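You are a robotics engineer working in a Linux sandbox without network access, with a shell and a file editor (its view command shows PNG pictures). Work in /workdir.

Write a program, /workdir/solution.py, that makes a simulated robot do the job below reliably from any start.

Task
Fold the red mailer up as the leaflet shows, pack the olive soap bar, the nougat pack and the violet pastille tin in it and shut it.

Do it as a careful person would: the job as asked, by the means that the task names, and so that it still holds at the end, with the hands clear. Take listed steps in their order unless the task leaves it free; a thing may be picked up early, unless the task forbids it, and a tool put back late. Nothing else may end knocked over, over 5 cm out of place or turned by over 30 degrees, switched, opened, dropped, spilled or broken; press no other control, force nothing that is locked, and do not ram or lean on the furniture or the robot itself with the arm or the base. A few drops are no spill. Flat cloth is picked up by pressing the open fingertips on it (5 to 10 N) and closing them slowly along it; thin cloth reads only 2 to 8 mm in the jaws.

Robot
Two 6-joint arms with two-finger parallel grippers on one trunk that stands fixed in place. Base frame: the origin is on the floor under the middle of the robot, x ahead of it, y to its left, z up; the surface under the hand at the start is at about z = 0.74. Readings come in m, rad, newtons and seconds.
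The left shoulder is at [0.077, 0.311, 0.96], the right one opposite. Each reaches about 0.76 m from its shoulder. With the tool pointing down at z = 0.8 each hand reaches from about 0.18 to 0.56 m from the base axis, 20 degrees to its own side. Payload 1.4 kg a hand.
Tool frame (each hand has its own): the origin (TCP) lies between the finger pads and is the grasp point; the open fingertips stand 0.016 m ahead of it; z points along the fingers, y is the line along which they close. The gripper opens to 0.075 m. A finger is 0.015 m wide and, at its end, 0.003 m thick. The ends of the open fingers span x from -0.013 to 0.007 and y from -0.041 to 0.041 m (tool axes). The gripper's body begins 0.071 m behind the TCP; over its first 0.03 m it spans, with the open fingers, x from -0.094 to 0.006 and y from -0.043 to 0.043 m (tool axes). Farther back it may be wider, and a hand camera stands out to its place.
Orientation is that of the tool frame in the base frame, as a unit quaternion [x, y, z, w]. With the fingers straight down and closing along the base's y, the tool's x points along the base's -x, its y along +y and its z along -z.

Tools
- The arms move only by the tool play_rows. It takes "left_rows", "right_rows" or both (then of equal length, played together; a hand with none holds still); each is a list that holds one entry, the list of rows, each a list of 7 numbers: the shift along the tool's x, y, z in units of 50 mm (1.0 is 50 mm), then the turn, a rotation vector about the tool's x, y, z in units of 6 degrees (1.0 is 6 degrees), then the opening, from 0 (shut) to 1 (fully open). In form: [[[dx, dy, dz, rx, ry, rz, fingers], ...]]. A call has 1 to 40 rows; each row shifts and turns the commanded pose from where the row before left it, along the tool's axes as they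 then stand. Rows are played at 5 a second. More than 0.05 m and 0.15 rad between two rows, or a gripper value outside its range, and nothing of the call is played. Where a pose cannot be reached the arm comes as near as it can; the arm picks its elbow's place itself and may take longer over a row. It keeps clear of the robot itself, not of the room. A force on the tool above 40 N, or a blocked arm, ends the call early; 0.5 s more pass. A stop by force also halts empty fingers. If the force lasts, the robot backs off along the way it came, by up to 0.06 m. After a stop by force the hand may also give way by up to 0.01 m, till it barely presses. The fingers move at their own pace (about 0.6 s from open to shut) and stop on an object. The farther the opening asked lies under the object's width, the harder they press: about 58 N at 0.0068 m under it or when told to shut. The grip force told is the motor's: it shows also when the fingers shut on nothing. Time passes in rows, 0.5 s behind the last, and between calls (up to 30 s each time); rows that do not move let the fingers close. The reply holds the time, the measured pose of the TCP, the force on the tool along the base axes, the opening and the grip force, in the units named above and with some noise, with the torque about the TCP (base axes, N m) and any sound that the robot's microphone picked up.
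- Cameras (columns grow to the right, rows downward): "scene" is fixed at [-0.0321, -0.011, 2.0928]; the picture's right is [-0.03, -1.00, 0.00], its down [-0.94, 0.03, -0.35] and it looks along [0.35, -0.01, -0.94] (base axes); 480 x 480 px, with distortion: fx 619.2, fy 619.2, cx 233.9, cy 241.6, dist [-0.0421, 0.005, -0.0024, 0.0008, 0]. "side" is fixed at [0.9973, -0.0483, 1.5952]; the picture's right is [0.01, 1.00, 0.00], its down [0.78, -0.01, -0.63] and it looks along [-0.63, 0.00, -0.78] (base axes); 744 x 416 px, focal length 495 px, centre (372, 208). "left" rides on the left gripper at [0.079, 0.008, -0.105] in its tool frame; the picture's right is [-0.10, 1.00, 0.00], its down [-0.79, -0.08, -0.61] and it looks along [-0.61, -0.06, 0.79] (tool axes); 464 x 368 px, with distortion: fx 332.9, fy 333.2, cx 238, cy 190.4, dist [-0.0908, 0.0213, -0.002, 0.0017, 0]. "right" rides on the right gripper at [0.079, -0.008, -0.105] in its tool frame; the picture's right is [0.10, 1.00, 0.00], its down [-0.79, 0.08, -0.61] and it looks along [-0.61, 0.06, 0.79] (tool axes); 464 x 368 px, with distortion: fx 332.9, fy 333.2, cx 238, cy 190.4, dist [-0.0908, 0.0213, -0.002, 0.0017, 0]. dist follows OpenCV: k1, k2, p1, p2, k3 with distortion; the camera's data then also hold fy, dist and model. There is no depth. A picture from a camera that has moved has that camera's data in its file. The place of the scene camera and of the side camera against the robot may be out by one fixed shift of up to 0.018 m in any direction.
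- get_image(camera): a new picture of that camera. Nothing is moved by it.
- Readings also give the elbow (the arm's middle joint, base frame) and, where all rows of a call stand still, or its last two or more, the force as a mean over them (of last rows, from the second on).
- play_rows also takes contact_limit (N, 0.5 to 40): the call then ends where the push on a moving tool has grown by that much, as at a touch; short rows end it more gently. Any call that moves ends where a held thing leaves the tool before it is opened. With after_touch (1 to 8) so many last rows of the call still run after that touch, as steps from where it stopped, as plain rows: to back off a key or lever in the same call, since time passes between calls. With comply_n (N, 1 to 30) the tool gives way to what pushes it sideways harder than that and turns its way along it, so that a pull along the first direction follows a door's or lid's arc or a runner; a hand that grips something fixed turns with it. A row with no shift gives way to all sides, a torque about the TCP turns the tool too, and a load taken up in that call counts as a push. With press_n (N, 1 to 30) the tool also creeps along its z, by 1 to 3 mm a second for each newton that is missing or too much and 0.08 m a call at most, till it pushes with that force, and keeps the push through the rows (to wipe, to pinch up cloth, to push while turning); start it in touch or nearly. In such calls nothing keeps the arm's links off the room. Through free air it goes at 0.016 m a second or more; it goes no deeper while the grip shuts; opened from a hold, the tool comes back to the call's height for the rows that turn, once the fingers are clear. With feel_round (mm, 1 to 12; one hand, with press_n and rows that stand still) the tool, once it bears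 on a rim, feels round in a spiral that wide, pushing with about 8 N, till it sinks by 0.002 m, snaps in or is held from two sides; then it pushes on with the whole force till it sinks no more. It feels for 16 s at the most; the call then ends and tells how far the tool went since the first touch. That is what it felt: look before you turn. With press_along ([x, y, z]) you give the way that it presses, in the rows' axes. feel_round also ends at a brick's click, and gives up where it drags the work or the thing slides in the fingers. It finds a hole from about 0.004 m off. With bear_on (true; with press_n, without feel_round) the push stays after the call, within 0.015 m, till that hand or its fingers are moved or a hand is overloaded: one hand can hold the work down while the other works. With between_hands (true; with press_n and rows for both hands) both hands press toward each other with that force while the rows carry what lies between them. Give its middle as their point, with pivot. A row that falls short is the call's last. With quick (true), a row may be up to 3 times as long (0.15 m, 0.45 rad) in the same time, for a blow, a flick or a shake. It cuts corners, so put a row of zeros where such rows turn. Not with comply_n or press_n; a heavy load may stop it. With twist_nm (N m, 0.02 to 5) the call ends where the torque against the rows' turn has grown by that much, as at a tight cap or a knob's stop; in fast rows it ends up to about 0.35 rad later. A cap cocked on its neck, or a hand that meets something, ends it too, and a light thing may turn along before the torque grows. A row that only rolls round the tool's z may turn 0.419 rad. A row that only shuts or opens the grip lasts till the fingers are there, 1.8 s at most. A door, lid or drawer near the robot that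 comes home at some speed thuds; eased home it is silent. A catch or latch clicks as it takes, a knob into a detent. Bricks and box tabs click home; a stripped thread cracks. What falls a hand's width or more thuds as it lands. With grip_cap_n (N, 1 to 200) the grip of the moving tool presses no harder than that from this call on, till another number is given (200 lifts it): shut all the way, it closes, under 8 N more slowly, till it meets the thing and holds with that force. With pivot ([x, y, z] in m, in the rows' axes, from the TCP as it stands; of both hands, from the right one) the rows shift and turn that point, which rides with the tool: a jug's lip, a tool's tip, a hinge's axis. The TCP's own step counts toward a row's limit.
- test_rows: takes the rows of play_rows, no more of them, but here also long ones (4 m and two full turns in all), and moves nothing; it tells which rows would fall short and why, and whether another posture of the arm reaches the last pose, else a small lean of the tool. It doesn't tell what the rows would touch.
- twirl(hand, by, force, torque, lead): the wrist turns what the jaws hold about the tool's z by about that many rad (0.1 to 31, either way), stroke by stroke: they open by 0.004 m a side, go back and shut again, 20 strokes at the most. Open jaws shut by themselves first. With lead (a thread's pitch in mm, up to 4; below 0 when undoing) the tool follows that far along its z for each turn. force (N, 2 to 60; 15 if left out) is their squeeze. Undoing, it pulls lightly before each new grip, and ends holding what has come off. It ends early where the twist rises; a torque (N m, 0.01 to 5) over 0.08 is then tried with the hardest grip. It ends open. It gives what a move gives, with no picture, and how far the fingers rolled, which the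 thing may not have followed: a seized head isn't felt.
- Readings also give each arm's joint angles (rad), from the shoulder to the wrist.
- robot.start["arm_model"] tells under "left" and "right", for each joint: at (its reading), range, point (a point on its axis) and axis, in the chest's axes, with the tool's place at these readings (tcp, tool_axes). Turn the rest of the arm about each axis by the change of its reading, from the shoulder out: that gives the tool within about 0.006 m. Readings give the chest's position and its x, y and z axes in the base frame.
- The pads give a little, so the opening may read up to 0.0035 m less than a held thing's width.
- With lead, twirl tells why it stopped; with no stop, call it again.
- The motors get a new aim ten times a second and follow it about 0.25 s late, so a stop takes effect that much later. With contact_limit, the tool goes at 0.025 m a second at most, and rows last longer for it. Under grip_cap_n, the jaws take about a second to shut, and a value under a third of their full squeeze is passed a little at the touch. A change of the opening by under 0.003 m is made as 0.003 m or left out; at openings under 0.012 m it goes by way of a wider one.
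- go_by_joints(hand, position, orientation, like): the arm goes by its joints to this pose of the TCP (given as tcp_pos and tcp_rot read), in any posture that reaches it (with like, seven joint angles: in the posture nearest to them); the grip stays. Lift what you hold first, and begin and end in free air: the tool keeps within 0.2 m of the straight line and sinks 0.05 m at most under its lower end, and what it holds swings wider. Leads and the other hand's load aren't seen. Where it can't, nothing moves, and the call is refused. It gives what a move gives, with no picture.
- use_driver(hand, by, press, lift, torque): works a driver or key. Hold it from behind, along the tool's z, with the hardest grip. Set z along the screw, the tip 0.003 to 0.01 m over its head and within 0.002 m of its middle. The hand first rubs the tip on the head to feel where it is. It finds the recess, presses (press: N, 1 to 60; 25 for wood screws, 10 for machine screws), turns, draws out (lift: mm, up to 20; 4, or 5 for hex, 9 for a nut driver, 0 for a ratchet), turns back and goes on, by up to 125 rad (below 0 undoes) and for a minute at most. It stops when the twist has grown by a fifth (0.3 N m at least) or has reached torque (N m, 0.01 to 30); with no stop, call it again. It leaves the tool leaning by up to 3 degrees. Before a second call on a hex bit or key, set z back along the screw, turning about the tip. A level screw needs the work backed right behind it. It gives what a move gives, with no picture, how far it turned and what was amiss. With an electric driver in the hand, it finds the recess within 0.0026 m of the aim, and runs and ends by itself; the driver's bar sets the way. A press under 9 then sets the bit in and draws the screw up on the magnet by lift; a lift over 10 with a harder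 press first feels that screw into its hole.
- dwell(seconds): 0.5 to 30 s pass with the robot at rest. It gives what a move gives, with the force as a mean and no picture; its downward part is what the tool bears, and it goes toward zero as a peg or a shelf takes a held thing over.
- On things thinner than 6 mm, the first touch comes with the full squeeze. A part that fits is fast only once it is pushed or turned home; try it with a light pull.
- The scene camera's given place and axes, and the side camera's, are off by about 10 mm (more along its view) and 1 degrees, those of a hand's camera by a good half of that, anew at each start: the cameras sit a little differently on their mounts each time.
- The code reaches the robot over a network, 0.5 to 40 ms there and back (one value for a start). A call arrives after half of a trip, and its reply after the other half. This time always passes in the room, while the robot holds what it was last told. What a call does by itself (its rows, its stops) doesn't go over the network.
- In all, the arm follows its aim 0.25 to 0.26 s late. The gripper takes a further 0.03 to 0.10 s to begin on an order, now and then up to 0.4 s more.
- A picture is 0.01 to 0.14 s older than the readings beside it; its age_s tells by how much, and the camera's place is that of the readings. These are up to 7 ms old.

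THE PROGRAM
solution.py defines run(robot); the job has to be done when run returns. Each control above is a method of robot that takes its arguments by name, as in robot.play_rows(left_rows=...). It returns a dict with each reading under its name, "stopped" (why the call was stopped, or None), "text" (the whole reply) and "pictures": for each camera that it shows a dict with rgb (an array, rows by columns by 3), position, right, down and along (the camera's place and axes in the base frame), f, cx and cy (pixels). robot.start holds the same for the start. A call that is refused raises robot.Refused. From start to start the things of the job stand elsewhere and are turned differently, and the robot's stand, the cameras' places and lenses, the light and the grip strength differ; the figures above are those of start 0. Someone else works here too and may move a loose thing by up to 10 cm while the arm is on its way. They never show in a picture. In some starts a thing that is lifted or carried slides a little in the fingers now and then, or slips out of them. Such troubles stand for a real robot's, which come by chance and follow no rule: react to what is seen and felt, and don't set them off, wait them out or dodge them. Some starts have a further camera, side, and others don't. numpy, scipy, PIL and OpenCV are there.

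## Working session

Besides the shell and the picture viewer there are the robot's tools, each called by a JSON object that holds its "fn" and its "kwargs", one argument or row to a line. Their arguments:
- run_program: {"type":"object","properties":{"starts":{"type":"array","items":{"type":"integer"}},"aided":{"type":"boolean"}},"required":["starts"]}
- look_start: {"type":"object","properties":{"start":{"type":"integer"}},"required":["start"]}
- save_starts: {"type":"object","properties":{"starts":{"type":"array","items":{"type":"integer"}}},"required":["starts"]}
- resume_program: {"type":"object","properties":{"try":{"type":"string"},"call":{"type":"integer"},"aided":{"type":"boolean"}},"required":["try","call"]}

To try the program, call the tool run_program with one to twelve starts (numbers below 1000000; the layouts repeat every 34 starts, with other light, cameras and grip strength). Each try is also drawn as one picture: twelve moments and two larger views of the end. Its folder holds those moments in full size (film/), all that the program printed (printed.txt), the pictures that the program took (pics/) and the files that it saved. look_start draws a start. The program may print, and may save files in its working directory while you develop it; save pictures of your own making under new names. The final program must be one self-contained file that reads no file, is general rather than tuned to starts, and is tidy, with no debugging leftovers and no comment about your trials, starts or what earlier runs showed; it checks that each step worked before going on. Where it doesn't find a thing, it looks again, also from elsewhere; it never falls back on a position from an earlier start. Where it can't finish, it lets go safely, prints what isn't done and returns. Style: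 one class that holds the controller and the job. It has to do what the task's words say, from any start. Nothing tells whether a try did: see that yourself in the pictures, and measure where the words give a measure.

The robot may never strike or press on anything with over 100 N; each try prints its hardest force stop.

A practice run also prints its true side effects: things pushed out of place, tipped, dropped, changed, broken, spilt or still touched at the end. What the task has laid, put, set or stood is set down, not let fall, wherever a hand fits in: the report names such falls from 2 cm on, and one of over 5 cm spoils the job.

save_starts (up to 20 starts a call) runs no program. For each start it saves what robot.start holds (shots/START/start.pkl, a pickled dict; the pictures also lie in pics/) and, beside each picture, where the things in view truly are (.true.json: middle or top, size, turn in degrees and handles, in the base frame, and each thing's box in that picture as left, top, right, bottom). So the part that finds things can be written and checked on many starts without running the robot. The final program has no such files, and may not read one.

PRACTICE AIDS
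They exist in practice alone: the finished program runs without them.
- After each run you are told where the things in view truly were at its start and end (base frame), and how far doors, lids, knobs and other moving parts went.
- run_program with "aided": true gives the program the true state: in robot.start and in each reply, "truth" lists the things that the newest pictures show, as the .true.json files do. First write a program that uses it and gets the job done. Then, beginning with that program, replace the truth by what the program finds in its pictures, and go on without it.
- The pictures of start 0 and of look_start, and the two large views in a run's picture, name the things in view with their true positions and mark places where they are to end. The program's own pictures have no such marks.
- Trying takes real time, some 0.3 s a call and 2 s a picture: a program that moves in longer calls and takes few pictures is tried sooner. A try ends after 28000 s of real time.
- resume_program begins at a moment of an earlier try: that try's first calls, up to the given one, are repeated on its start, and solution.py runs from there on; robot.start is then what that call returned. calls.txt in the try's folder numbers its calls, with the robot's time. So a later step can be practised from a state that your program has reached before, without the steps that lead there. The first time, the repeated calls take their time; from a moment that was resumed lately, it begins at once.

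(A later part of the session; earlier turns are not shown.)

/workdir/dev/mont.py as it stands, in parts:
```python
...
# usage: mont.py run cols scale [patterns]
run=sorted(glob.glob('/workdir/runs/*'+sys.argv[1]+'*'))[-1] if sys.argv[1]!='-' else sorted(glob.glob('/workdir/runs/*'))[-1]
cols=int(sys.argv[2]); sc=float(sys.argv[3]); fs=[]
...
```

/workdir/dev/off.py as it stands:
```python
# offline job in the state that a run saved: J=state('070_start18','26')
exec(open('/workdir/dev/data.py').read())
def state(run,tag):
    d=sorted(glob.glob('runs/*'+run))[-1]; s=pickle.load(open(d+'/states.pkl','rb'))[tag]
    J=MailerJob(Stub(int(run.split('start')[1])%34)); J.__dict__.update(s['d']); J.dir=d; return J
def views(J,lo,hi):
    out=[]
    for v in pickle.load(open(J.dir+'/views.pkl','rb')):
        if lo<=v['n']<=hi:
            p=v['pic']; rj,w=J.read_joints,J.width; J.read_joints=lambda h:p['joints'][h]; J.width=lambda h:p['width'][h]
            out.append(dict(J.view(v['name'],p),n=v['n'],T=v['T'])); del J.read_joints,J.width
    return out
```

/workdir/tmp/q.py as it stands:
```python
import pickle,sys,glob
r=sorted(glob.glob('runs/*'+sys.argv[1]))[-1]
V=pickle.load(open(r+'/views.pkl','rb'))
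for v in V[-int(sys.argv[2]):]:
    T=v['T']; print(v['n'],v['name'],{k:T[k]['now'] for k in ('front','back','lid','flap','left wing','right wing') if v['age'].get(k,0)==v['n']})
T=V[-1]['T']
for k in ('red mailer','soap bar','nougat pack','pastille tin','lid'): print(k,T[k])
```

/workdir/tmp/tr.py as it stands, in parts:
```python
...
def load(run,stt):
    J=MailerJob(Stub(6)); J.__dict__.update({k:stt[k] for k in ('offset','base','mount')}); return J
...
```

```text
truly, parts that move: red mailer right outer wall turns from 90 (shut) to 0 (open) degrees: -0 at the start, -0 to 90.5 on the way, 89.6 at the end; red mailer right front ear turns from 90 (shut) to 0 (open) degrees: -0 at the start, -24.3 to 151.8 on the way, 89.5 at the end; red mailer right wall top turns from 90 (shut) to 0 (open) degrees: 0 at the start, 0 to 96.3 on the way, 90.7 at the end; red mailer right inner wall turns from 90 (shut) to 0 (open) degrees: 0 at the start, 0 to 116.4 on the way, 88.7 at the end; red mailer right back ear turns from 90 (shut) to 0 (open) degrees: 0 at the start, -20.7 to 140.6 on the way, 89.5 at the end; red mailer front wall turns from 90 (shut) to 0 (open) degrees: 0 at the start, -3.3 to 146.8 on the way, 89.4 at the end; red mailer left front ear turns from 90 (shut) to 0 (open) degrees: -0 at the start, -24.3 to 157.5 on the way, 89.5 at the end; red mailer back wall turns from 90 (shut) to 0 (open) degrees: -0 at the start, -0 to 145.2 on the way, 91 at the end
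The mailer is folded, packed and shut.

start 41: the program ran to its end; ended at 1036 s after 537 calls; force stops 0; side effects: none; picture: runs/083_start41/film.png
truly, at the start (base frame, m): red mailer middle [0.364, 0.035, 0.741], turned -105.0 degrees; olive soap bar middle [0.545, 0.195, 0.748], turned 86.0 degrees; red mailer inside top [0.367, 0.034, 0.743], turned -105.0 degrees; nougat pack middle [0.381, -0.317, 0.748], turned -85.0 degrees; violet pastille tin middle [0.528, 0.288, 0.748], turned -9.0 degrees; red mailer right outer wall middle [0.331, -0.085, 0.741], turned to -0.0 degrees (shut 90.0, open 0.0); red mailer right wall top middle [0.322, -0.119, 0.741], turned to 0.0 degrees (shut 90.0, open 0.0); red mailer right inner wall middle [0.313, -0.152, 0.741], turned to 0.0 degrees (shut 90.0, open 0.0); red mailer left inner wall middle [0.414, 0.223, 0.741], turned to 0.0 degrees (shut 90.0, open 0.0); red mailer left wall top middle [0.405, 0.189, 0.741], turned to 0.0 degrees (shut 90.0, open 0.0); red mailer left front ear middle [0.312, 0.167, 0.741], turned to -0.0 degrees (shut 90.0, open 0.0); red mailer right front ear middle [0.253, -0.053, 0.741], turned to -0.0 degrees (shut 90.0, open 0.0); red mailer left outer wall middle [0.396, 0.156, 0.741], turned to -0.0 degrees (shut 90.0, open 0.0); red mailer right back ear middle [0.415, -0.097, 0.741], turned to 0.0 degrees (shut 90.0, open 0.0); red mailer left back ear middle [0.475, 0.123, 0.741], turned to 0.0 degrees (shut 90.0, open 0.0); red mailer front wall middle [0.281, 0.057, 0.741], turned to 0.0 degrees (shut 90.0, open 0.0)
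truly, at the end (base frame, m): red mailer middle [0.413, 0.005, 0.741], turned -93.0 degrees; olive soap bar middle [0.423, 0.054, 0.751], turned 86.0 degrees; red mailer inside top [0.417, 0.005, 0.743], turned -93.0 degrees; nougat pack middle [0.444, -0.026, 0.751], turned -6.0 degrees; violet pastille tin middle [0.402, -0.027, 0.752], turned 4.0 degrees; red mailer front wall middle [0.359, 0.008, 0.773], turned to 90.2 degrees (shut 90.0, open 0.0); red mailer left wall top middle [0.418, 0.096, 0.805], turned to 85.7 degrees (shut 90.0, open 0.0); red mailer lid middle [0.47, 0.003, 0.857], turned to -1.3 degrees (shut 90.0, open 0.0); red mailer left inner wall middle [0.417, 0.092, 0.774], turned to 93.7 degrees (shut 90.0, open 0.0); red mailer left lid wing middle [0.451, 0.084, 0.858], turned to 93.2 degrees (shut 90.0, open 0.0); red mailer right wall top middle [0.409, -0.085, 0.805], turned to 89.3 degrees (shut 90.0, open 0.0); red mailer back wall middle [0.468, 0.003, 0.773], turned to 89.2 degrees (shut 90.0, open 0.0); red mailer left outer wall middle [0.418, 0.099, 0.773], turned to 89.6 degrees (shut 90.0, open 0.0); red mailer right inner wall middle [0.409, -0.081, 0.774], turned to 90.1 degrees (shut 90.0, open 0.0); red mailer right lid wing middle [0.443, -0.078, 0.858], turned to 89.8 degrees (shut 90.0, open 0.0); red mailer right outer wall middle [0.409, -0.088, 0.773], turned to 89.6 degrees (shut 90.0, open 0.0)
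truly, parts that move: red mailer right outer wall turns from 90 (shut) to 0 (open) degrees: -0 at the start, -0 to 90.6 on the way, 89.6 at the end; red mailer right wall top turns from 90 (shut) to 0 (open) degrees: 0 at the start, 0 to 97.6 on the way, 89.3 at the end; red mailer right inner wall turns from 90 (shut) to 0 (open) degrees: 0 at the start, 0 to 119.9 on the way, 90.1 at the end; red mailer left inner wall turns from 90 (shut) to 0 (open) degrees: 0 at the start, 0 to 115.8 on the way, 93.7 at the end; red mailer left wall top turns from 90 (shut) to 0 (open) degrees: 0 at the start, -0.1 to 98.1 on the way, 85.7 at the end; red mailer left front ear turns from 90 (shut) to 0 (open) degrees: -0 at the start, -21.8 to 146.6 on the way, 89.5 at the end; red mailer right front ear turns from 90 (shut) to 0 (open) degrees: -0 at the start, -21.8 to 154.8 on the way, 89.5 at the end; red mailer left outer wall turns from 90 (shut) to 0 (open) degrees: -0 at the start, -0 to 90.4 on the way, 89.6 at the end
While folding the left ears: the front wall is not in the jaws
While folding the right wing: the mailer is no longer where it was
While folding the tuck flap: the mailer is no longer where it was
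While folding the tuck flap: the mailer is no longer where it was

start 45: the program ran to its end; ended at 944 s after 470 calls; force stops 0; side effects: none; picture: runs/083_start45/film.png
truly, at the start (base frame, m): red mailer middle [0.531, -0.088, 0.741], turned 73.0 degrees; olive soap bar middle [0.451, 0.244, 0.748], turned -168.0 degrees; red mailer inside top [0.527, -0.087, 0.743], turned 73.0 degrees; nougat pack middle [0.359, -0.323, 0.748], turned -116.0 degrees; violet pastille tin middle [0.354, 0.169, 0.748], turned 8.0 degrees; red mailer left lid wing middle [0.338, -0.139, 0.741], turned to 0.0 degrees (shut 90.0, open 0.0); red mailer left back ear middle [0.417, -0.172, 0.741], turned to 0.0 degrees (shut 90.0, open 0.0); red mailer lid middle [0.368, -0.038, 0.741], turned to -0.0 degrees (shut 90.0, open 0.0); red mailer left outer wall middle [0.494, -0.207, 0.741], turned to -0.0 degrees (shut 90.0, open 0.0); red mailer left wall top middle [0.484, -0.241, 0.741], turned to 0.0 degrees (shut 90.0, open 0.0); red mailer back wall middle [0.449, -0.063, 0.741], turned to -0.0 degrees (shut 90.0, open 0.0); red mailer left inner wall middle [0.474, -0.273, 0.741], turned to 0.0 degrees (shut 90.0, open 0.0); red mailer tuck flap middle [0.292, -0.015, 0.741], turned to -0.0 degrees (shut 90.0, open 0.0); small tower leg middle [0.349, -0.414, 0.766], turned -90.0 degrees; red mailer left front ear middle [0.578, -0.221, 0.741], turned to -0.0 degrees (shut 90.0, open 0.0); red mailer right lid wing middle [0.399, 0.062, 0.741], turned to 0.0 degrees (shut 90.0, open 0.0)
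truly, at the end (base frame, m): red mailer middle [0.407, -0.032, 0.741], turned -90.0 degrees; olive soap bar middle [0.41, 0.019, 0.751], turned -90.0 degrees; red mailer inside top [0.411, -0.031, 0.743], turned -90.0 degrees; nougat pack middle [0.431, -0.062, 0.751], turned 0.0 degrees; violet pastille tin middle [0.685, 0.174, 0.749], turned 47.0 degrees; red mailer right lid wing middle [0.463, -0.136, 0.857], turned to 1.4 degrees (shut 90.0, open 0.0); red mailer right wall top middle [0.408, -0.122, 0.805], turned to 82.9 degrees (shut 90.0, open 0.0); red mailer tuck flap middle [0.463, -0.031, 0.937], turned to 0.0 degrees (shut 90.0, open 0.0); red mailer lid middle [0.462, -0.031, 0.857], turned to 0.4 degrees (shut 90.0, open 0.0); red mailer right outer wall middle [0.408, -0.125, 0.773], turned to 89.6 degrees (shut 90.0, open 0.0); red mailer right inner wall middle [0.408, -0.118, 0.774], turned to 96.4 degrees (shut 90.0, open 0.0); red mailer back wall middle [0.462, -0.031, 0.773], turned to 89.3 degrees (shut 90.0, open 0.0); red mailer front wall middle [0.353, -0.032, 0.773], turned to 89.8 degrees (shut 90.0, open 0.0); red mailer left lid wing middle [0.461, 0.074, 0.857], turned to 0.1 degrees (shut 90.0, open 0.0); large tower leg middle [0.547, -0.431, 0.773], turned 180.0 degrees; tower arch middle [0.47, -0.435, 0.762], turned -90.0 degrees
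truly, parts that move: red mailer left lid wing turns from 90 (shut) to 0 (open) degrees: 0 at the start, 0 to 0.1 on the way, 0.1 at the end; red mailer left back ear turns from 90 (shut) to 0 (open) degrees: 0 at the start, -23.2 to 141.2 on the way, 89.5 at the end; red mailer lid turns from 90 (shut) to 0 (open) degrees: -0 at the start, -1.4 to 8.1 on the way, 0.4 at the end; red mailer left outer wall turns from 90 (shut) to 0 (open) degrees: -0 at the start, -0 to 90.4 on the way, 89.6 at the end; red mailer left wall top turns from 90 (shut) to 0 (open) degrees: 0 at the start, -0.2 to 98.3 on the way, 93.7 at the end; red mailer back wall turns from 90 (shut) to 0 (open) degrees: -0 at the start, -0 to 146.1 on the way, 89.3 at the end; red mailer left inner wall turns from 90 (shut) to 0 (open) degrees: 0 at the start, 0 to 111.6 on the way, 85.6 at the end; red mailer tuck flap turns from 90 (shut) to 0 (open) degrees: -0 at the start, -0 to -0 on the way, 0 at the end
While packing the pastille tin: the pastille tin is no longer where it was
While packing the pastille tin: the pastille tin is nowhere to be seen
While packing the pastille tin: the pastille tin is no longer where it was
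While packing the pastille tin: the pastille tin is nowhere to be seen

start 46: the program ran to its end; ended at 1117 s after 533 calls; force stops 0; side effects: none; picture: runs/083_start46/film.png
truly, at the start (base frame, m): red mailer middle [0.463, -0.247, 0.741], turned -2.0 degrees; olive soap bar middle [0.412, 0.178, 0.748], turned -151.0 degrees; red mailer inside top [0.463, -0.243, 0.743], turned -2.0 degrees; nougat pack middle [0.359, -0.417, 0.748], turned 88.0 degrees; violet pastille tin middle [0.331, 0.04, 0.748], turned 84.0 degrees; red mailer left lid wing middle [0.362, -0.074, 0.741], turned to 0.0 degrees (shut 90.0, open 0.0); red mailer left front ear middle [0.346, -0.327, 0.741], turned to -0.0 degrees (shut 90.0, open 0.0); red mailer left wall top middle [0.303, -0.242, 0.741], turned to 0.0 degrees (shut 90.0, open 0.0); red mailer left outer wall middle [0.338, -0.243, 0.741], turned to -0.0 degrees (shut 90.0, open 0.0); red mailer left inner wall middle [0.269, -0.241, 0.741], turned to 0.0 degrees (shut 90.0, open 0.0); small tower leg middle [0.299, -0.464, 0.766], turned -90.0 degrees; red mailer left back ear middle [0.351, -0.159, 0.741], turned to 0.0 degrees (shut 90.0, open 0.0); red mailer tuck flap middle [0.47, 0.003, 0.741], turned to -0.0 degrees (shut 90.0, open 0.0); red mailer front wall middle [0.46, -0.332, 0.741], turned to 0.0 degrees (shut 90.0, open 0.0); tower arch middle [0.368, -0.485, 0.762], turned -90.0 degrees; red mailer lid middle [0.467, -0.077, 0.741], turned to -0.0 degrees (shut 90.0, open 0.0)
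truly, at the end (base frame, m): small tower leg middle [0.299, -0.464, 0.766], turned -90.0 degrees; small tower leg middle [0.305, -0.533, 0.766], turned 90.0 degrees; tower arch middle [0.368, -0.485, 0.762], turned -90.0 degrees; small tower leg middle [0.299, -0.596, 0.766], turned 0.0 degrees; tower arch middle [0.42, -0.485, 0.762], turned -90.0 degrees; tower arch middle [0.368, -0.57, 0.762], turned -90.0 degrees; tower arch middle [0.42, -0.57, 0.762], turned -90.0 degrees; small tower leg middle [0.299, -0.653, 0.766], turned -90.0 degrees; large tower leg middle [0.497, -0.481, 0.773], turned 180.0 degrees; large tower leg middle [0.487, -0.567, 0.773], turned -90.0 degrees; narrow tower shaft middle [0.34, -0.71, 0.761], turned -90.0 degrees; large tower leg middle [0.57, -0.491, 0.773], turned 0.0 degrees; red mailer right wall top middle [0.418, -0.136, 0.804], turned to 93.6 degrees (shut 90.0, open 0.0); red mailer right outer wall middle [0.418, -0.139, 0.773], turned to 89.6 degrees (shut 90.0, open 0.0); large tower leg middle [0.57, -0.567, 0.773], turned -90.0 degrees; red mailer right inner wall middle [0.418, -0.132, 0.773], turned to 85.7 degrees (shut 90.0, open 0.0)
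truly, parts that move: red mailer left lid wing turns from 90 (shut) to 0 (open) degrees: 0 at the start, 0 to 149.3 on the way, 89.1 at the end; red mailer left front ear turns from 90 (shut) to 0 (open) degrees: -0 at the start, -16.5 to 149.5 on the way, 89.5 at the end; red mailer left wall top turns from 90 (shut) to 0 (open) degrees: 0 at the start, -0.1 to 98.1 on the way, 93.4 at the end; red mailer left outer wall turns from 90 (shut) to 0 (open) degrees: -0 at the start, -0 to 90.4 on the way, 89.6 at the end; red mailer left inner wall turns from 90 (shut) to 0 (open) degrees: 0 at the start, 0 to 113.3 on the way, 85.9 at the end; red mailer left back ear turns from 90 (shut) to 0 (open) degrees: 0 at the start, -21.1 to 143.2 on the way, 89.5 at the end; red mailer tuck flap turns from 90 (shut) to 0 (open) degrees: -0 at the start, -0 to 124.2 on the way, 88.1 at the end; red mailer front wall turns from 90 (shut) to 0 (open) degrees: 0 at the start, -5.2 to 144 on the way, 89.4 at the end
While moving the pastille tin aside: the pastille tin is no longer where it was
The mailer is folded, packed and shut.

start 50: the program ran to its end; ended at 1272 s after 605 calls; force stops 0; side effects: none; picture: runs/083_start50/film.png
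truly, at the start (base frame, m): red mailer middle [0.335, 0.003, 0.741], turned -84.0 degrees; olive soap bar middle [0.542, 0.241, 0.748], turned -63.0 degrees; red mailer inside top [0.339, 0.004, 0.743], turned -84.0 degrees; nougat pack middle [0.363, -0.272, 0.748], turned 75.0 degrees; violet pastille tin middle [0.31, 0.303, 0.748], turned 12.0 degrees; red mailer left inner wall middle [0.314, 0.196, 0.741], turned to 0.0 degrees (shut 90.0, open 0.0); red mailer right outer wall middle [0.349, -0.121, 0.741], turned to -0.0 degrees (shut 90.0, open 0.0); red mailer right front ear middle [0.264, -0.119, 0.741], turned to -0.0 degrees (shut 90.0, open 0.0); red mailer right wall top middle [0.353, -0.156, 0.741], turned to 0.0 degrees (shut 90.0, open 0.0); red mailer left wall top middle [0.318, 0.162, 0.741], turned to 0.0 degrees (shut 90.0, open 0.0); red mailer right inner wall middle [0.356, -0.19, 0.741], turned to 0.0 degrees (shut 90.0, open 0.0); red mailer left outer wall middle [0.322, 0.128, 0.741], turned to -0.0 degrees (shut 90.0, open 0.0); red mailer right back ear middle [0.431, -0.101, 0.741], turned to 0.0 degrees (shut 90.0, open 0.0); red mailer left back ear middle [0.406, 0.126, 0.741], turned to 0.0 degrees (shut 90.0, open 0.0); red mailer front wall middle [0.25, -0.006, 0.741], turned to -0.0 degrees (shut 90.0, open 0.0); red mailer left front ear middle [0.239, 0.107, 0.741], turned to -0.0 degrees (shut 90.0, open 0.0)
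truly, at the end (base frame, m): red mailer middle [0.409, 0.044, 0.741], turned -87.0 degrees; olive soap bar middle [0.413, 0.095, 0.751], turned -80.0 degrees; red mailer inside top [0.413, 0.045, 0.743], turned -87.0 degrees; nougat pack middle [0.446, 0.025, 0.751], turned -177.0 degrees; violet pastille tin middle [0.405, 0.013, 0.751], turned 76.0 degrees; small tower leg middle [0.305, -0.433, 0.766], turned 90.0 degrees; small tower leg middle [0.299, -0.496, 0.766], turned 0.0 degrees; small tower leg middle [0.299, -0.364, 0.766], turned -90.0 degrees; tower arch middle [0.368, -0.47, 0.762], turned -90.0 degrees; small tower leg middle [0.299, -0.553, 0.766], turned -90.0 degrees; tower arch middle [0.368, -0.385, 0.762], turned -90.0 degrees; tower arch middle [0.42, -0.47, 0.762], turned -90.0 degrees; tower arch middle [0.42, -0.385, 0.762], turned -90.0 degrees; narrow tower shaft middle [0.34, -0.61, 0.761], turned -90.0 degrees; large tower leg middle [0.487, -0.467, 0.773], turned -90.0 degrees; large tower leg middle [0.497, -0.381, 0.773], turned 180.0 degrees
truly, parts that move: red mailer left inner wall turns from 90 (shut) to 0 (open) degrees: 0 at the start, 0 to 113.7 on the way, 87.6 at the end; red mailer right outer wall turns from 90 (shut) to 0 (open) degrees: -0 at the start, -0 to 90.6 on the way, 89.6 at the end; red mailer right front ear turns from 90 (shut) to 0 (open) degrees: -0 at the start, -21.3 to 153.7 on the way, 89.5 at the end; red mailer right wall top turns from 90 (shut) to 0 (open) degrees: 0 at the start, 0 to 97.9 on the way, 93.1 at the end; red mailer left wall top turns from 90 (shut) to 0 (open) degrees: 0 at the start, -0.1 to 98.4 on the way, 91.8 at the end; red mailer right inner wall turns from 90 (shut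) to 0 (open) degrees: 0 at the start, 0 to 113 on the way, 86.2 at the end; red mailer left outer wall turns from 90 (shut) to 0 (open) degrees: -0 at the start, -0 to 90.4 on the way, 89.6 at the end; red mailer right back ear turns from 90 (shut) to 0 (open) degrees: 0 at the start, -21.9 to 146 on the way, 89.5 at the end
While moving the nougat pack aside: the nougat pack is no longer where it was
While packing the nougat pack: stopped in row 6 (right hand): the held thing left the tool; the commanded pose is now the measured one
Not done: folding the tuck flap, and all that comes after it.

start 51: the program ran to its end; ended at 974 s after 478 calls; force stops 0; side effects: gift tin on the floor; gift tin was dropped, not set down; picture: runs/083_start51/film.png
truly, at the start (base frame, m): red mailer middle [0.445, 0.002, 0.741], turned -103.0 degrees; olive soap bar middle [0.44, 0.281, 0.748], turned -94.0 degrees; red mailer inside top [0.449, 0.001, 0.743], turned -103.0 degrees; nougat pack middle [0.597, -0.255, 0.748], turned 179.0 degrees; violet pastille tin middle [0.353, 0.244, 0.748], turned 26.0 degrees; red mailer right front ear middle [0.338, -0.091, 0.741], turned to -0.0 degrees (shut 90.0, open 0.0); red mailer right outer wall middle [0.417, -0.12, 0.741], turned to -0.0 degrees (shut 90.0, open 0.0); red mailer left front ear middle [0.388, 0.131, 0.741], turned to -0.0 degrees (shut 90.0, open 0.0); red mailer right wall top middle [0.41, -0.154, 0.741], turned to 0.0 degrees (shut 90.0, open 0.0); red mailer right inner wall middle [0.402, -0.188, 0.741], turned to 0.0 degrees (shut 90.0, open 0.0); red mailer front wall middle [0.362, 0.021, 0.741], turned to 0.0 degrees (shut 90.0, open 0.0); red mailer left inner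 wall middle [0.488, 0.191, 0.741], turned to 0.0 degrees (shut 90.0, open 0.0); red mailer left wall top middle [0.481, 0.158, 0.741], turned to 0.0 degrees (shut 90.0, open 0.0); red mailer left outer wall middle [0.473, 0.124, 0.741], turned to -0.0 degrees (shut 90.0, open 0.0); red mailer right back ear middle [0.502, -0.128, 0.741], turned to 0.0 degrees (shut 90.0, open 0.0); red mailer back wall middle [0.529, -0.017, 0.741], turned to -0.0 degrees (shut 90.0, open 0.0)
truly, at the end (base frame, m): red mailer middle [0.402, -0.002, 0.741], turned -88.0 degrees; olive soap bar middle [0.413, 0.047, 0.751], turned -79.0 degrees; red mailer inside top [0.406, -0.002, 0.743], turned -88.0 degrees; nougat pack middle [0.439, -0.031, 0.751], turned 2.0 degrees; red mailer right lid wing middle [0.456, -0.106, 0.857], turned to 1.3 degrees (shut 90.0, open 0.0); red mailer tuck flap middle [0.449, -0.001, 0.937], turned to 1.4 degrees (shut 90.0, open 0.0); red mailer right wall top middle [0.406, -0.092, 0.804], turned to 93.7 degrees (shut 90.0, open 0.0); red mailer lid middle [0.453, 0.0, 0.857], turned to 1.4 degrees (shut 90.0, open 0.0); red mailer right back ear middle [0.435, -0.091, 0.771], turned to 89.5 degrees (shut 90.0, open 0.0); red mailer right outer wall middle [0.406, -0.096, 0.773], turned to 89.6 degrees (shut 90.0, open 0.0); red mailer right inner wall middle [0.406, -0.088, 0.773], turned to 85.6 degrees (shut 90.0, open 0.0); red mailer back wall middle [0.456, 0.0, 0.773], turned to 91.2 degrees (shut 90.0, open 0.0); red mailer front wall middle [0.348, -0.004, 0.773], turned to 89.4 degrees (shut 90.0, open 0.0); red mailer left lid wing middle [0.449, 0.105, 0.857], turned to 0.1 degrees (shut 90.0, open 0.0); red mailer left wall top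 middle [0.399, 0.088, 0.804], turned to 92.8 degrees (shut 90.0, open 0.0); red mailer left inner wall middle [0.399, 0.084, 0.773], turned to 86.5 degrees (shut 90.0, open 0.0)
truly, parts that move: red mailer right front ear turns from 90 (shut) to 0 (open) degrees: -0 at the start, -23.5 to 156.9 on the way, 89.5 at the end; red mailer right outer wall turns from 90 (shut) to 0 (open) degrees: -0 at the start, -0.1 to 90.6 on the way, 89.6 at the end; red mailer left front ear turns from 90 (shut) to 0 (open) degrees: -0 at the start, -23.5 to 157.4 on the way, 89.5 at the end; red mailer right wall top turns from 90 (shut) to 0 (open) degrees: 0 at the start, 0 to 97.6 on the way, 93.7 at the end; red mailer right inner wall turns from 90 (shut) to 0 (open) degrees: 0 at the start, 0 to 114.4 on the way, 85.6 at the end; red mailer front wall turns from 90 (shut) to 0 (open) degrees: 0 at the start, -3.5 to 146.5 on the way, 89.4 at the end; red mailer left inner wall turns from 90 (shut) to 0 (open) degrees: 0 at the start, -0.1 to 115.7 on the way, 86.5 at the end; red mailer left wall top turns from 90 (shut) to 0 (open) degrees: 0 at the start, -0.1 to 98.1 on the way, 92.8 at the end
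While packing the pastille tin: the mailer does not look as it should
While packing the pastille tin: the pastille tin is nowhere to be seen
While packing the pastille tin: the pastille tin is nowhere to be seen
While packing the pastille tin: the pastille tin is nowhere to be seen

start 53: the program ran to its end; ended at 1110 s after 603 calls; force stops 0; side effects: none; picture: runs/083_start53/film.png
truly, at the start (base frame, m): red mailer middle [0.394, -0.047, 0.741], turned -99.0 degrees; olive soap bar middle [0.521, 0.149, 0.748], turned 54.0 degrees; red mailer inside top [0.398, -0.048, 0.743], turned -99.0 degrees; nougat pack middle [0.56, -0.319, 0.748], turned -42.0 degrees; violet pastille tin middle [0.266, 0.161, 0.748], turned -107.0 degrees; red mailer left front ear middle [0.328, 0.078, 0.741], turned to -0.0 degrees (shut 90.0, open 0.0); red mailer right front ear middle [0.293, -0.147, 0.741], turned to -0.0 degrees (shut 90.0, open 0.0); red mailer right outer wall middle [0.375, -0.171, 0.741], turned to -0.0 degrees (shut 90.0, open 0.0); red mailer left wall top middle [0.419, 0.111, 0.741], turned to 0.0 degrees (shut 90.0, open 0.0); red mailer right wall top middle [0.369, -0.205, 0.741], turned to 0.0 degrees (shut 90.0, open 0.0); red mailer left inner wall middle [0.424, 0.145, 0.741], turned to 0.0 degrees (shut 90.0, open 0.0); red mailer left outer wall middle [0.413, 0.076, 0.741], turned to -0.0 degrees (shut 90.0, open 0.0); red mailer right inner wall middle [0.364, -0.239, 0.741], turned to 0.0 degrees (shut 90.0, open 0.0); red mailer front wall middle [0.31, -0.034, 0.741], turned to 0.0 degrees (shut 90.0, open 0.0); red mailer right back ear middle [0.46, -0.173, 0.741], turned to 0.0 degrees (shut 90.0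, open 0.0); red mailer left back ear middle [0.495, 0.052, 0.741], turned to 0.0 degrees (shut 90.0, open 0.0)
truly, at the end (base frame, m): red mailer middle [0.459, -0.004, 0.741], turned -105.0 degrees; olive soap bar middle [0.617, 0.18, 0.748], turned 71.0 degrees; red mailer inside top [0.463, -0.005, 0.743], turned -105.0 degrees; nougat pack middle [0.541, -0.347, 0.748], turned -70.0 degrees; violet pastille tin middle [0.266, 0.161, 0.748], turned -107.0 degrees; small tower leg middle [0.249, -0.464, 0.766], turned -90.0 degrees; tower arch middle [0.318, -0.485, 0.762], turned -90.0 degrees; small tower leg middle [0.255, -0.533, 0.766], turned 90.0 degrees; tower arch middle [0.37, -0.485, 0.762], turned -90.0 degrees; tower arch middle [0.318, -0.57, 0.762], turned -90.0 degrees; small tower leg middle [0.249, -0.596, 0.766], turned 0.0 degrees; tower arch middle [0.37, -0.57, 0.762], turned -90.0 degrees; large tower leg middle [0.447, -0.481, 0.773], turned 180.0 degrees; small tower leg middle [0.249, -0.653, 0.766], turned -90.0 degrees; large tower leg middle [0.437, -0.567, 0.773], turned -90.0 degrees; large tower leg middle [0.52, -0.491, 0.773], turned 0.0 degrees
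truly, parts that move: red mailer left front ear turns from 90 (shut) to 0 (open) degrees: -0 at the start, -14.7 to 141.4 on the way, 83.8 at the end; red mailer right front ear turns from 90 (shut) to 0 (open) degrees: -0 at the start, -14.7 to 145 on the way, 86.4 at the end; red mailer right outer wall turns from 90 (shut) to 0 (open) degrees: -0 at the start, -0 to 90.9 on the way, 51.8 at the end; red mailer left wall top turns from 90 (shut) to 0 (open) degrees: 0 at the start, -0.2 to 0.1 on the way, -0.1 at the end; red mailer right wall top turns from 90 (shut) to 0 (open) degrees: 0 at the start, -5.1 to 69.1 on the way, 14.6 at the end; red mailer left inner wall turns from 90 (shut) to 0 (open) degrees: 0 at the start, 0 to 0.2 on the way, 0.1 at the end; red mailer left outer wall turns from 90 (shut) to 0 (open) degrees: -0 at the start, -0 to 4.1 on the way, 0.5 at the end; red mailer right inner wall turns from 90 (shut) to 0 (open) degrees: 0 at the start, 0 to 126.1 on the way, 74.3 at the end
While locking the right wall: the front wall is not in the jaws
Not done: locking the right wall, and all that comes after it.
```

```bash
cd /workdir; dev/lg 083 14,41,50 'packing pastille' | cut -c1-520
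```

```text
== 083_start14
#514 28 packing pastille tin
#519 !! While packing the pastille tin: the left hand does not get to its place | = B(377 -73 -4) RW=0/84
#527 29 packing pastille tin | = B(377 -73 -4) RW=0/84 | o past unseen ssl | = B(376 -73 -4) LW=0/100 | = B(376 -73 -4) RW=0/84 | o past ssl e(-2 -2 0) in [-11 -31 12] -30 t0
#563 30 folding left wing | = B(376 -73 -4) lid=-1/10 RW=0/84 | = B(403 -96 4) d(-7 4 0) lid=-1/10 RW=0/84 | = B(403 -97 4) LW=15 RW=0/87
#604 31 folding left wing | = B(402 -96 5) RW=0/86 | = B(403 -97 4) d(-7 3 0) RW=0/89 | = B(403 -98 5) LW=85 RW=0/90
#645 32 folding right wing | = B(403 -98 5) | = B(407 -98 -3) | = B(407 -98 -4) RW=95
#684 33 folding tuck flap | = B(406 -97 -3) | = B(411 -51 4) d(1 -11 0) | ~ UNREACH left [.4655 .0075 .9643] -.005546 [.4555 .9155 .5445 1.455 .9466 -.8652] | ~ UNREACH left [.4731 .0038 .969] -.2313 [.4555 .9156 .5445 1.455 .9466 -.8652] | ~ UNREACH left [.4731 .0038 .969] -.2313 [.4555 .9156 .5445 1.455 .9466 -.8652] | = B(411 -51 4) | ~ UNREACH left [.4717 -.0081 .953] -.1148 [.4784 .9458 .5444 1.409 .9521 -.8382] | = B(412 -54 5) lid=?/-7 flap=?/-4
#713 34 folding tuck flap | = B(411 -54 5) flap=72/-4 | = B(407 -45 4) d(-3 -5 -0) | ~ UNREACH left [.4609 .021 .9539] -.005448 [.4234 .9405 .5446 1.51 .9077 -.9045] | ~ UNREACH left [.4843 .0103 .9674] -.6932 [.4234 .9405 .5446 1.51 .9077 -.9045]
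#725 !! While folding the tuck flap: the left hand does not get to its place | ABORT mishaps | clock 1390 real 2203 cpu 128
== 083_start41
#396 20 packing pastille tin | = B(382 26 -6) d(-5 1 -1) e(2 0 -1) | = B(380 27 -9) d(20 -3 -1) e(6 -0 -0) | = B(379 26 -9) e(5 -1 0) | = B(380 27 -9) e(6 -0 -0) | o past ssl e(-2 1 -0) in [-13 -33 12] -83 t0
#433 21 folding left wing | = B(375 29 -12) e(1 2 -3) | = B(416 13 4) d(6 3 -0) e(11 3 -0) back=90 | = B(416 12 4) e(11 2 0) LW=93
#470 22 folding right wing | = B(403 8 4) d(-14 -3 -0)
#474 !! While folding the right wing: the mailer is no longer where it was | = B(410 14 -1) d(7 6 -5)
#482 23 folding right wing | = B(411 13 -2) | = B(411 6 -2) d(1 6 2) | = B(423 5 -2) d(11 -1 1) e(10 -0 1) RW=90
#520 24 folding tuck flap | = B(410 4 -4) d(-12 -0 -2)
#523 !! While folding the tuck flap: the mailer is no longer where it was | = B(423 5 -3) d(12 0 1) e(10 -0 0)
#531 25 folding tuck flap | = B(410 4 -4) d(-12 -1 -1)
#535 !! While folding the tuck flap: the mailer is no longer where it was | ABORT mishaps | clock 1035 real 1681 cpu 108
== 083_start50
#413 21 packing pastille tin | = B(429 11 3) e(7 3 -0) | = B(424 7 -1) d(14 -3 -1) e(6 -0 -0) | = B(423 6 -1) e(5 -1 -0) LW=0/11 | = B(423 6 -1) e(5 -1 -0) | o past ssl e(-1 0 0) in [-11 -31 11] -19 t0
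#447 22 folding left wing | = B(423 9 -2) e(5 2 -1) | = B(421 12 3) d(11 2 -1) e(7 3 -1) | = B(420 10 4) e(7 1 0) LW=94
#484 23 folding right wing | = B(418 8 6) e(5 -1 2) | = B(406 -6 2) d(16 4 2) e(4 -1 1) | = B(405 -7 1) e(5 -1 0) RW=92
#524 24 folding tuck flap | = B(404 -6 1) e(4 -0 -0) | = B(415 46 3) d(5 -4 -1) e(7 1 -0) | = B(408 45 4) d(-7 -1 1) | = B(417 45 3) e(8 1 0) lid=?/4 flap=?/55
#548 25 folding tuck flap | = B(417 45 4) e(8 1 1) lid=?/5 flap=?/55
#557 26 folding tuck flap | = B(417 45 4) e(8 1 1) lid=?/6 flap=?/56
#565 27 folding tuck flap | = B(417 45 4) e(8 1 1) lid=?/6 flap=?/54
#572 28 folding tuck flap | = B(417 45 4) e(8 1 1) lid=?/6 flap=?/55
#579 29 folding tuck flap | = B(417 45 4) e(8 1 1) lid=?/6 flap=?/55
#587 30 folding tuck flap | = B(417 45 4) e(8 1 1) lid=?/6 flap=?/54
#594 31 folding tuck flap | = B(417 45 4) e(8 1 1) lid=?/6 flap=?/56
#603 32 folding tuck flap
#605 !! Not done: folding the tuck flap, and all that comes after it. | clock 1272 real 1896 cpu 118
```

```bash
cd /workdir; python3 dev/show.py 083_start41:470,520,523 083_start50:548 083_start14:563,713; python3 tmp/q.py 083_start50 30 | grep -v '{}' | head -8 | cut -c1-200
```

```text
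491 scene {'front': 89.3, 'back': 89.1, 'lid': -1.0, 'flap': 0.0, 'left wing': 94.1}
492 side {'front': 89.3, 'back': 89.1, 'lid': -1.0, 'flap': 0.0, 'left wing': 94.1}
495 scene {'front': 89.0, 'back': 89.4, 'lid': -0.8, 'left wing': 94.1}
496 side {'front': 89.0, 'back': 89.4, 'lid': -0.8, 'left wing': 94.1}
521 right {'front': 89.0, 'back': 89.1, 'lid': -1.3, 'flap': 0.0, 'left wing': 94.0, 'right wing': 91.9}
527 scene {'front': 89.0, 'back': 89.1, 'lid': -1.3, 'left wing': 94.0, 'right wing': 91.9}
528 side {'front': 89.0, 'back': 89.1, 'lid': -1.3, 'left wing': 94.0, 'right wing': 91.9}
533 scene {'left wing': 94.0}
```

View /workdir/tmp/m.png

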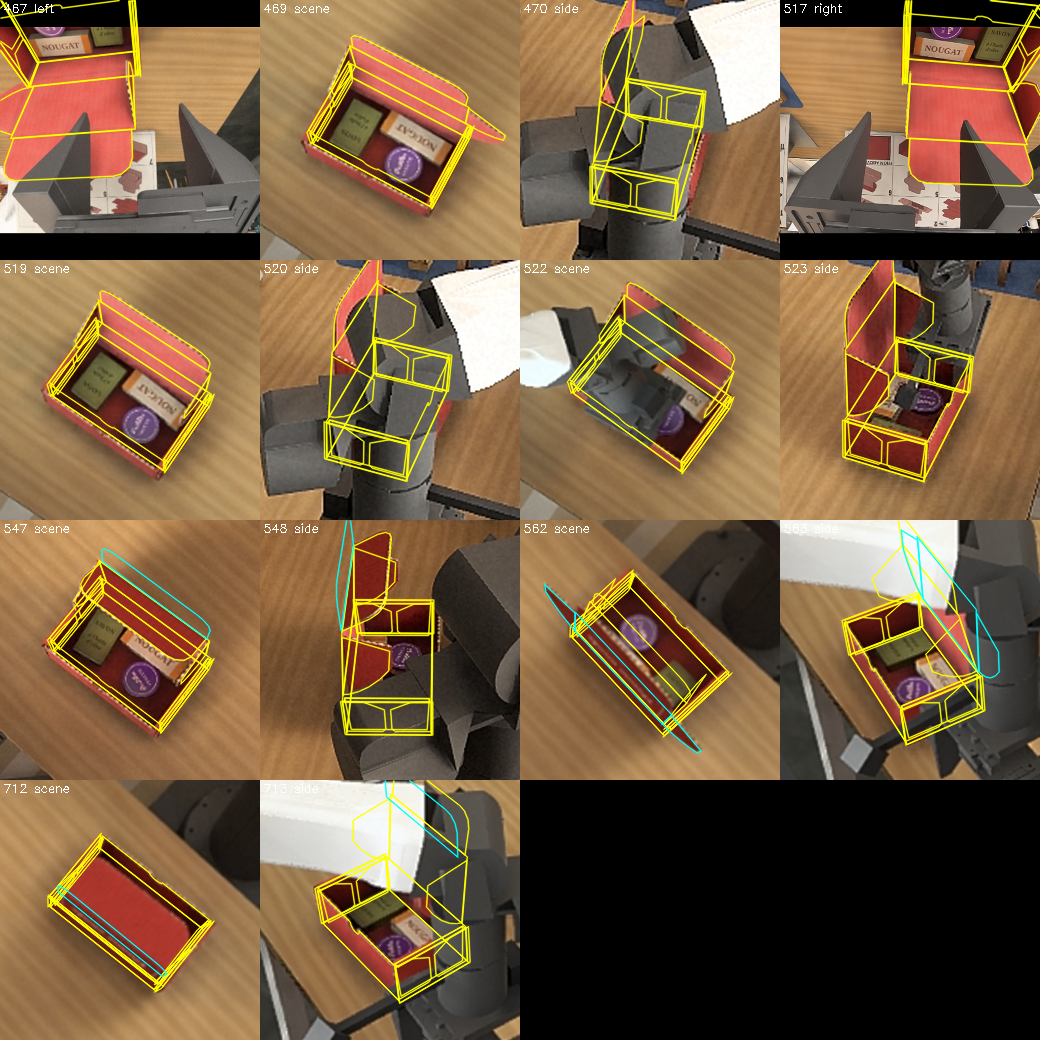

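```bash
cd /workdir; dev/lg 083 45,51 'packing nougat' | cut -c1-420; dev/lg 083 45 . | head -8 | cut -c1-300; dev/lg 083 53 'locking right' | cut -c1-420
```

```text
== 083_start45
#373 16 packing nougat pack | = B(402 -31 1) e(-5 1 1) | = B(404 -32 0) | o noug ssr e(-0 -1 -0) in [27 -30 11] 90 t0
#402 17 packing pastille tin | o past unseen l
#408 !! While packing the pastille tin: the pastille tin is no longer where it was | = B(405 -32 0) 
#416 18 packing pastille tin | o past unseen ss | o past unseen s | o past unseen s | o past unseen l | o past unseen l | o past unseen l | o past unseen r | o past unseen r | o past unseen r
#431 !! While packing the pastille tin: the pastille tin is nowhere to be seen | ~ UNREACH right [.5252 -.1987 .9419] -.02318 [.2087 .8936 .5962 1.559 1.317 -1.305] | ~ UNREACH right [.5186 -.1966 .9812] -.06981 [.2174 .8264 .5569 1.606 1.322 -1.299] | = B(405 -31 -0) 
#439 19 packing pastille tin | o past unseen l
#445 !! While packing the pastille tin: the pastille tin is no longer where it was | = B(405 -31 -0) 
#453 20 packing pastille tin | o past unseen ss | o past unseen s | o past unseen s | o past unseen l | o past unseen l | o past unseen l | o past unseen r | o past unseen r | o past unseen r
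#468 !! While packing the pastille tin: the pastille tin is nowhere to be seen | ABORT mishaps | clock 943.7 real 1539 cpu 106
== 083_start51
#340 15 packing nougat pack
#351 16 packing nougat pack | o noug r e(-2 -5 1) | = B(410 -8 -1) e(-1 -7 -1) | = B(414 -7 -4) e(3 -6 -4) | o noug ssr e(-1 -1 1) in [28 -30 11] -88 t0
#377 17 packing pastille tin
#388 !! While packing the pastille tin: the mailer does not look as it should | = B(415 -7 -4) e(4 -6 -4) RW=1/100
#394 18 packing pastille tin | ~ SOUND thud | = B(420 -8 -1) e(9 -7 -1) RW=1/100 | o past unseen ssl | o past unseen ss | o past unseen s | o past unseen s | o past unseen l | o past unseen l | o past unseen l | o past unseen r | o past unseen r | o past unseen r
#414 !! While packing the pastille tin: the pastille tin is nowhere to be seen | = B(420 -7 -1) e(9 -6 -1) LW=0/-9 RW=1/100
#420 19 packing pastille tin | = B(414 -6 -4) d(-6 1 -3) e(3 -5 -4) lid=1/23 LW=0/-9 RW=1/100 | = B(420 -6 -1) d(10 -6 -1) e(8 -6 -0) RW=1/100 | = B(419 -6 -2) e(7 -6 -1) LW=0/-9 RW=1/100 | o past unseen ssl | o past unseen ss | o past unseen s | o past unseen s | o past unseen l | o past unseen l | o past unseen l | o past unseen r | o past unseen r | o past unseen r
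#450 !! While packing the pastille tin: the pastille tin is nowhere to be seen | = B(419 -6 -1) e(7 -6 -0) RW=1/105
#456 20 packing pastille tin | = B(420 -6 -2) e(8 -6 -1) LW=0/-14 RW=1/105 | o past unseen ssl | o past unseen ss | o past unseen s | o past unseen s | o past unseen l | o past unseen l | o past unseen l | o past unseen r | o past unseen r | o past unseen r
#476 !! While packing the pastille tin: the pastille tin is nowhere to be seen | ABORT mishaps | clock 973.9 real 1549 cpu 123
== 083_start45
#36 5 moving soap bar aside
#59 6 moving pastille tin aside | o past l e(2 -7 -0)
#83 7 turning blank | = B(529 -88 163) | = B(528 -88 163) | = B(487 92 -114) d(77 72 -48)
#102 8 turning blank | = B(487 91 -114) | = B(487 91 -114) | = B(412 25 -66) d(2 5 -0)
#117 9 raising front wall | = B(412 25 -66) | = B(416 7 -75) d(6 -13 -0) front=?/90 back=?/38
#140 10 raising back wall | = B(416 7 -75) front=84/90 back=39 LFE=-8/-0 RFE=-8/-0 | = B(406 -7 -31) | = B(405 -7 -31) | = B(405 -7 -31) back=?/90
#165 11 folding left ears | = B(405 -7 -31) back=86 LBE=-10/0 | = B(412 -33 -0) d(2 7 -0) front=89 back=81/90 LBE=-10/0 RBE=-10/0 | = B(411 -33 -0) back=77/90 LFE=88/84 LBE=84/80
== 083_start53
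#197 12 locking right wall | = B(409 -34 -3) d(2 1 -4) e(5 1 -3) back=71/90 | = B(447 -12 -18) e(1 -1 -2) front=84 back=71/90 | = B(448 -7 -16) d(1 6 1) e(2 4 -0) back=71/90 RO=49/39 | see nudged M [2 2 2] 2 t0 front=91 back=74 | ~ STOP stopped in row 2 (right hand): the held thing left the tool; the commanded pose is now the measured one [] | ~ STOP stopped in row 3 (right hand): the held thing left the tool; the co
#262 13 locking right wall | = B(459 -8 -16) e(4 -2 -1)
#269 !! While locking the right wall: the front wall is not in the jaws | = B(469 -16 -15) d(10 -8 1) e(3 -3 1)
#283 17 locking right wall | = B(470 -16 -15) e(4 -3 1) lid=0/-9 RFE=86/120 RBE=85/135 | = B(459 -9 -16) d(9 1 0) front=81 RFE=86/120 | see nudged M [1 1 2] -0 t0 front=88 back=86 | ~ STOP stopped in row 18 (right hand): the held thing left the tool; the commanded pose is now the measured one [] | ~ STOP stopped in row 1 (right hand): the held thing left the tool; the commanded pose is now the measured one [] | ~ STO
#341 18 locking right wall | = B(463 -9 -14) e(5 -3 1) RFE=86/120 RI=74/88 | = B(458 -8 -16) d(8 2 0) front=81/85 lid=-1/-10 RFE=86/120 RI=74/89 | see nudged M [0 2 2] -0 t0 front=88 | ~ STOP stopped in row 5 (right hand): the held thing left the tool; the commanded pose is now the measured one [] | = B(454 -4 -15) back=77/82 RFE=85/119 RBE=79/135 RT=28/1 RI=65/96 | = B(460 -6 -14) d(6 -3 1) e(2 -2 1) RO=?/52 RT=28/1
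#394 19 locking right wall | = B(462 -6 -15) e(4 -2 0) lid=0/-9 RFE=85/119 RI=65/102 | = B(459 -7 -14) d(9 3 2) e(-1 -3 1) front=82 RFE=86/119 RI=65/101 | see nudged M [-0 3 2] -1 t0 front=89 back=86 | = B(454 -5 -15) RFE=86/119 RBE=88/135 RT=15/-0 RI=74/93 | = B(461 -8 -13) d(6 -3 2) e(3 -3 2) RO=?/50 RI=?/89
#446 20 locking right wall | = B(462 -8 -15) e(4 -3 0) RFE=86/119 | = B(458 -6 -16) d(8 4 0) front=81 back=82/87 RFE=86/119 RBE=88/135 | see nudged M [1 2 2] -0 t0 front=88 back=86 | ~ STOP stopped in row 5 (right hand): the held thing left the tool; the commanded pose is now the measured one [] | = B(454 -6 -15) back=82 RFE=86/119 RBE=88/135 RI=71/93 | = B(460 -8 -14) d(6 -2 1) e(3 -3 1) RO=?/50 RI=71/98
#498 21 locking right wall | = B(462 -8 -15) e(5 -3 -0) RFE=86/119 RI=71/99 | = B(459 -7 -15) d(9 3 1) front=82 RFE=86/119 RBE=87/135 | see nudged M [-1 2 2] -0 t0 front=89 back=86 | = B(454 -4 -15) RFE=86/119 RBE=88/135 RT=15/-11 RI=74/97 | = B(460 -6 -14) d(6 -2 2) e(2 -2 1) RO=?/51 RT=15/3 RI=74/104
#550 22 locking right wall | = B(462 -5 -16) e(4 -1 -1) RFE=86/119 | = B(461 -6 -15) d(11 4 1) e(1 -2 -0) front=81 RFE=86/119 RBE=88/135 | see nudged M [-1 1 2] 0 t0 front=88 | = B(456 -5 -15) RFE=86/119 RBE=88/135 RT=15/-2 RI=74/95 | = B(459 -6 -14) RO=?/50 RI=74/99
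#601 23 locking right wall
#603 !! Not done: locking the right wall, and all that comes after it. | clock 1110 real 1975 cpu 98
```

```bash
cd /workdir; cat > dev/pics.py <<'EOF'
# pics.py RUN_startN:call[,call..] ... -> tmp/m.png, whole views
import pickle,sys,glob,cv2,numpy as np
tiles=[]
for arg in sys.argv[1:]:
    run,calls=arg.split(':'); V=pickle.load(open(sorted(glob.glob('/workdir/runs/*'+run))[-1]+'/views.pkl','rb'))
    for c in calls.split(','):
        v=min(V,key=lambda v:abs(v['n']-int(c))); im=v['pic']['rgb'][...,::-1]; k=min(400/im.shape[1],330/im.shape[0]); im=cv2.resize(im,None,fx=k,fy=k,interpolation=cv2.INTER_AREA)
        t=np.zeros((330,400,3),'u1'); t[:im.shape[0],:im.shape[1]]=im; cv2.putText(t,'%s %d %s'%(run[-7:],v['n'],v['name']),(3,14),0,.5,(0,255,255),1); tiles.append(t)
while len(tiles)>3 and len(tiles)%3: tiles.append(np.zeros_like(tiles[0]))
cv2.imwrite('/workdir/tmp/m.png',np.vstack([np.hstack(tiles[i:i+3]) for i in range(0,len(tiles),3)]))
EOF
python3 - <<'EOF'
import pickle
for r,name in (('083_start45','pastille tin'),('083_start51','pastille tin')):
    V=pickle.load(open('/workdir/runs/'+r+'/views.pkl','rb')); last=None
    for v in V:
        t=v['T'].get(name)
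        if t and t['centre']!=last: print(r,v['n'],v['name'],t['centre'],t['tilt']); last=t['centre']
    S=pickle.load(open('/workdir/runs/'+r+'/states.pkl','rb')); d=list(S.values())[-4]['d']; print(d['near'],d['left'],d['right'],d['far'][::20].round(3).tolist(),d['goods'])
    print([(v['n'],v['name']) for v in V if 377<v['n']<412])
EOF
dev/tr 083_start51 380 396 l; python3 dev/pics.py 083_start45:405,406,408 083_start51:381,387,388,389,393,394
```

```text
083_start45 3 scene [0.354, 0.169, 0.748] 0
083_start45 82 scene [0.685, 0.174, 0.749] 0
0.2800000000000002 0.30000000000000093 -0.3879999999999997 [[-0.388, 0.832], [-0.308, 0.764], [-0.228, 0.748], [-0.148, 0.736], [-0.068, 0.728], [0.012, 0.716], [0.092, 0.712], [0.172, 0.772], [0.252, 0.98]] {'pastille tin': array([0.68691925, 0.17311853, 7.77066691])}
[(385, 'scene'), (386, 'side'), (399, 'right'), (401, 'scene'), (402, 'side'), (403, 'scene'), (404, 'side'), (405, 'scene'), (406, 'side'), (408, 'left'), (409, 'scene'), (410, 'side')]
083_start51 3 scene [0.353, 0.244, 0.748] 0
083_start51 124 scene [0.33, 0.283, 0.749] 0
083_start51 387 scene [0.33, 0.283, 0.788] 0
083_start51 393 scene [0.255, 0.438, 0.971] 22
083_start51 396 left [0.076, 0.44, 0.009] 180
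0.2800000000000002 0.348000000000001 -0.33999999999999964 [[-0.34, 0.86], [-0.26, 0.792], [-0.18, 0.76], [-0.1, 0.76], [-0.02, 0.768], [0.06, 0.772], [0.14, 0.78], [0.22, 0.796], [0.3, 0.984]] {'pastille tin': array([ 0.32743471,  0.28451071, 16.8715208 ])}
[(378, 'scene'), (379, 'side'), (381, 'left'), (387, 'scene'), (388, 'side'), (389, 'scene'), (390, 'side'), (393, 'scene'), (394, 'side'), (396, 'left'), (398, 'scene'), (399, 'side'), (400, 'scene'), (401, 'side'), (403, 'left'), (405, 'left'), (407, 'left'), (410, 'right')]
#380 l at [-133 314 60] err [0 6 1] F [0 0 -0] cmdF [0 0 0] w 74.9
#382 l at [-113 292 38] err [-0 2 2] F [-1 1 1] cmdF [0 0 0] w 74.9
#383 l at [-113 290 35] err [0 -0 -1] F [-1 1 1] cmdF [0 0 0] w 74.9
#384 l at [-106 283 5] err [-2 1 -3] F [-3 -1 2] cmdF [0 0 -1] w 74.9
#385 l at [-104 282 6] err [1 -0 -2] F [-1 -0 0] cmdF [0 0 -1] w 49.0
#386 l at [-104 283 45] err [0 0 -3] F [-1 1 -5] cmdF [0 0 0] w 49.0
#395 l at [-68 -22 174] err [-3 1 3] F [-2 2 -0] cmdF [0 0 0] w 74.9
```

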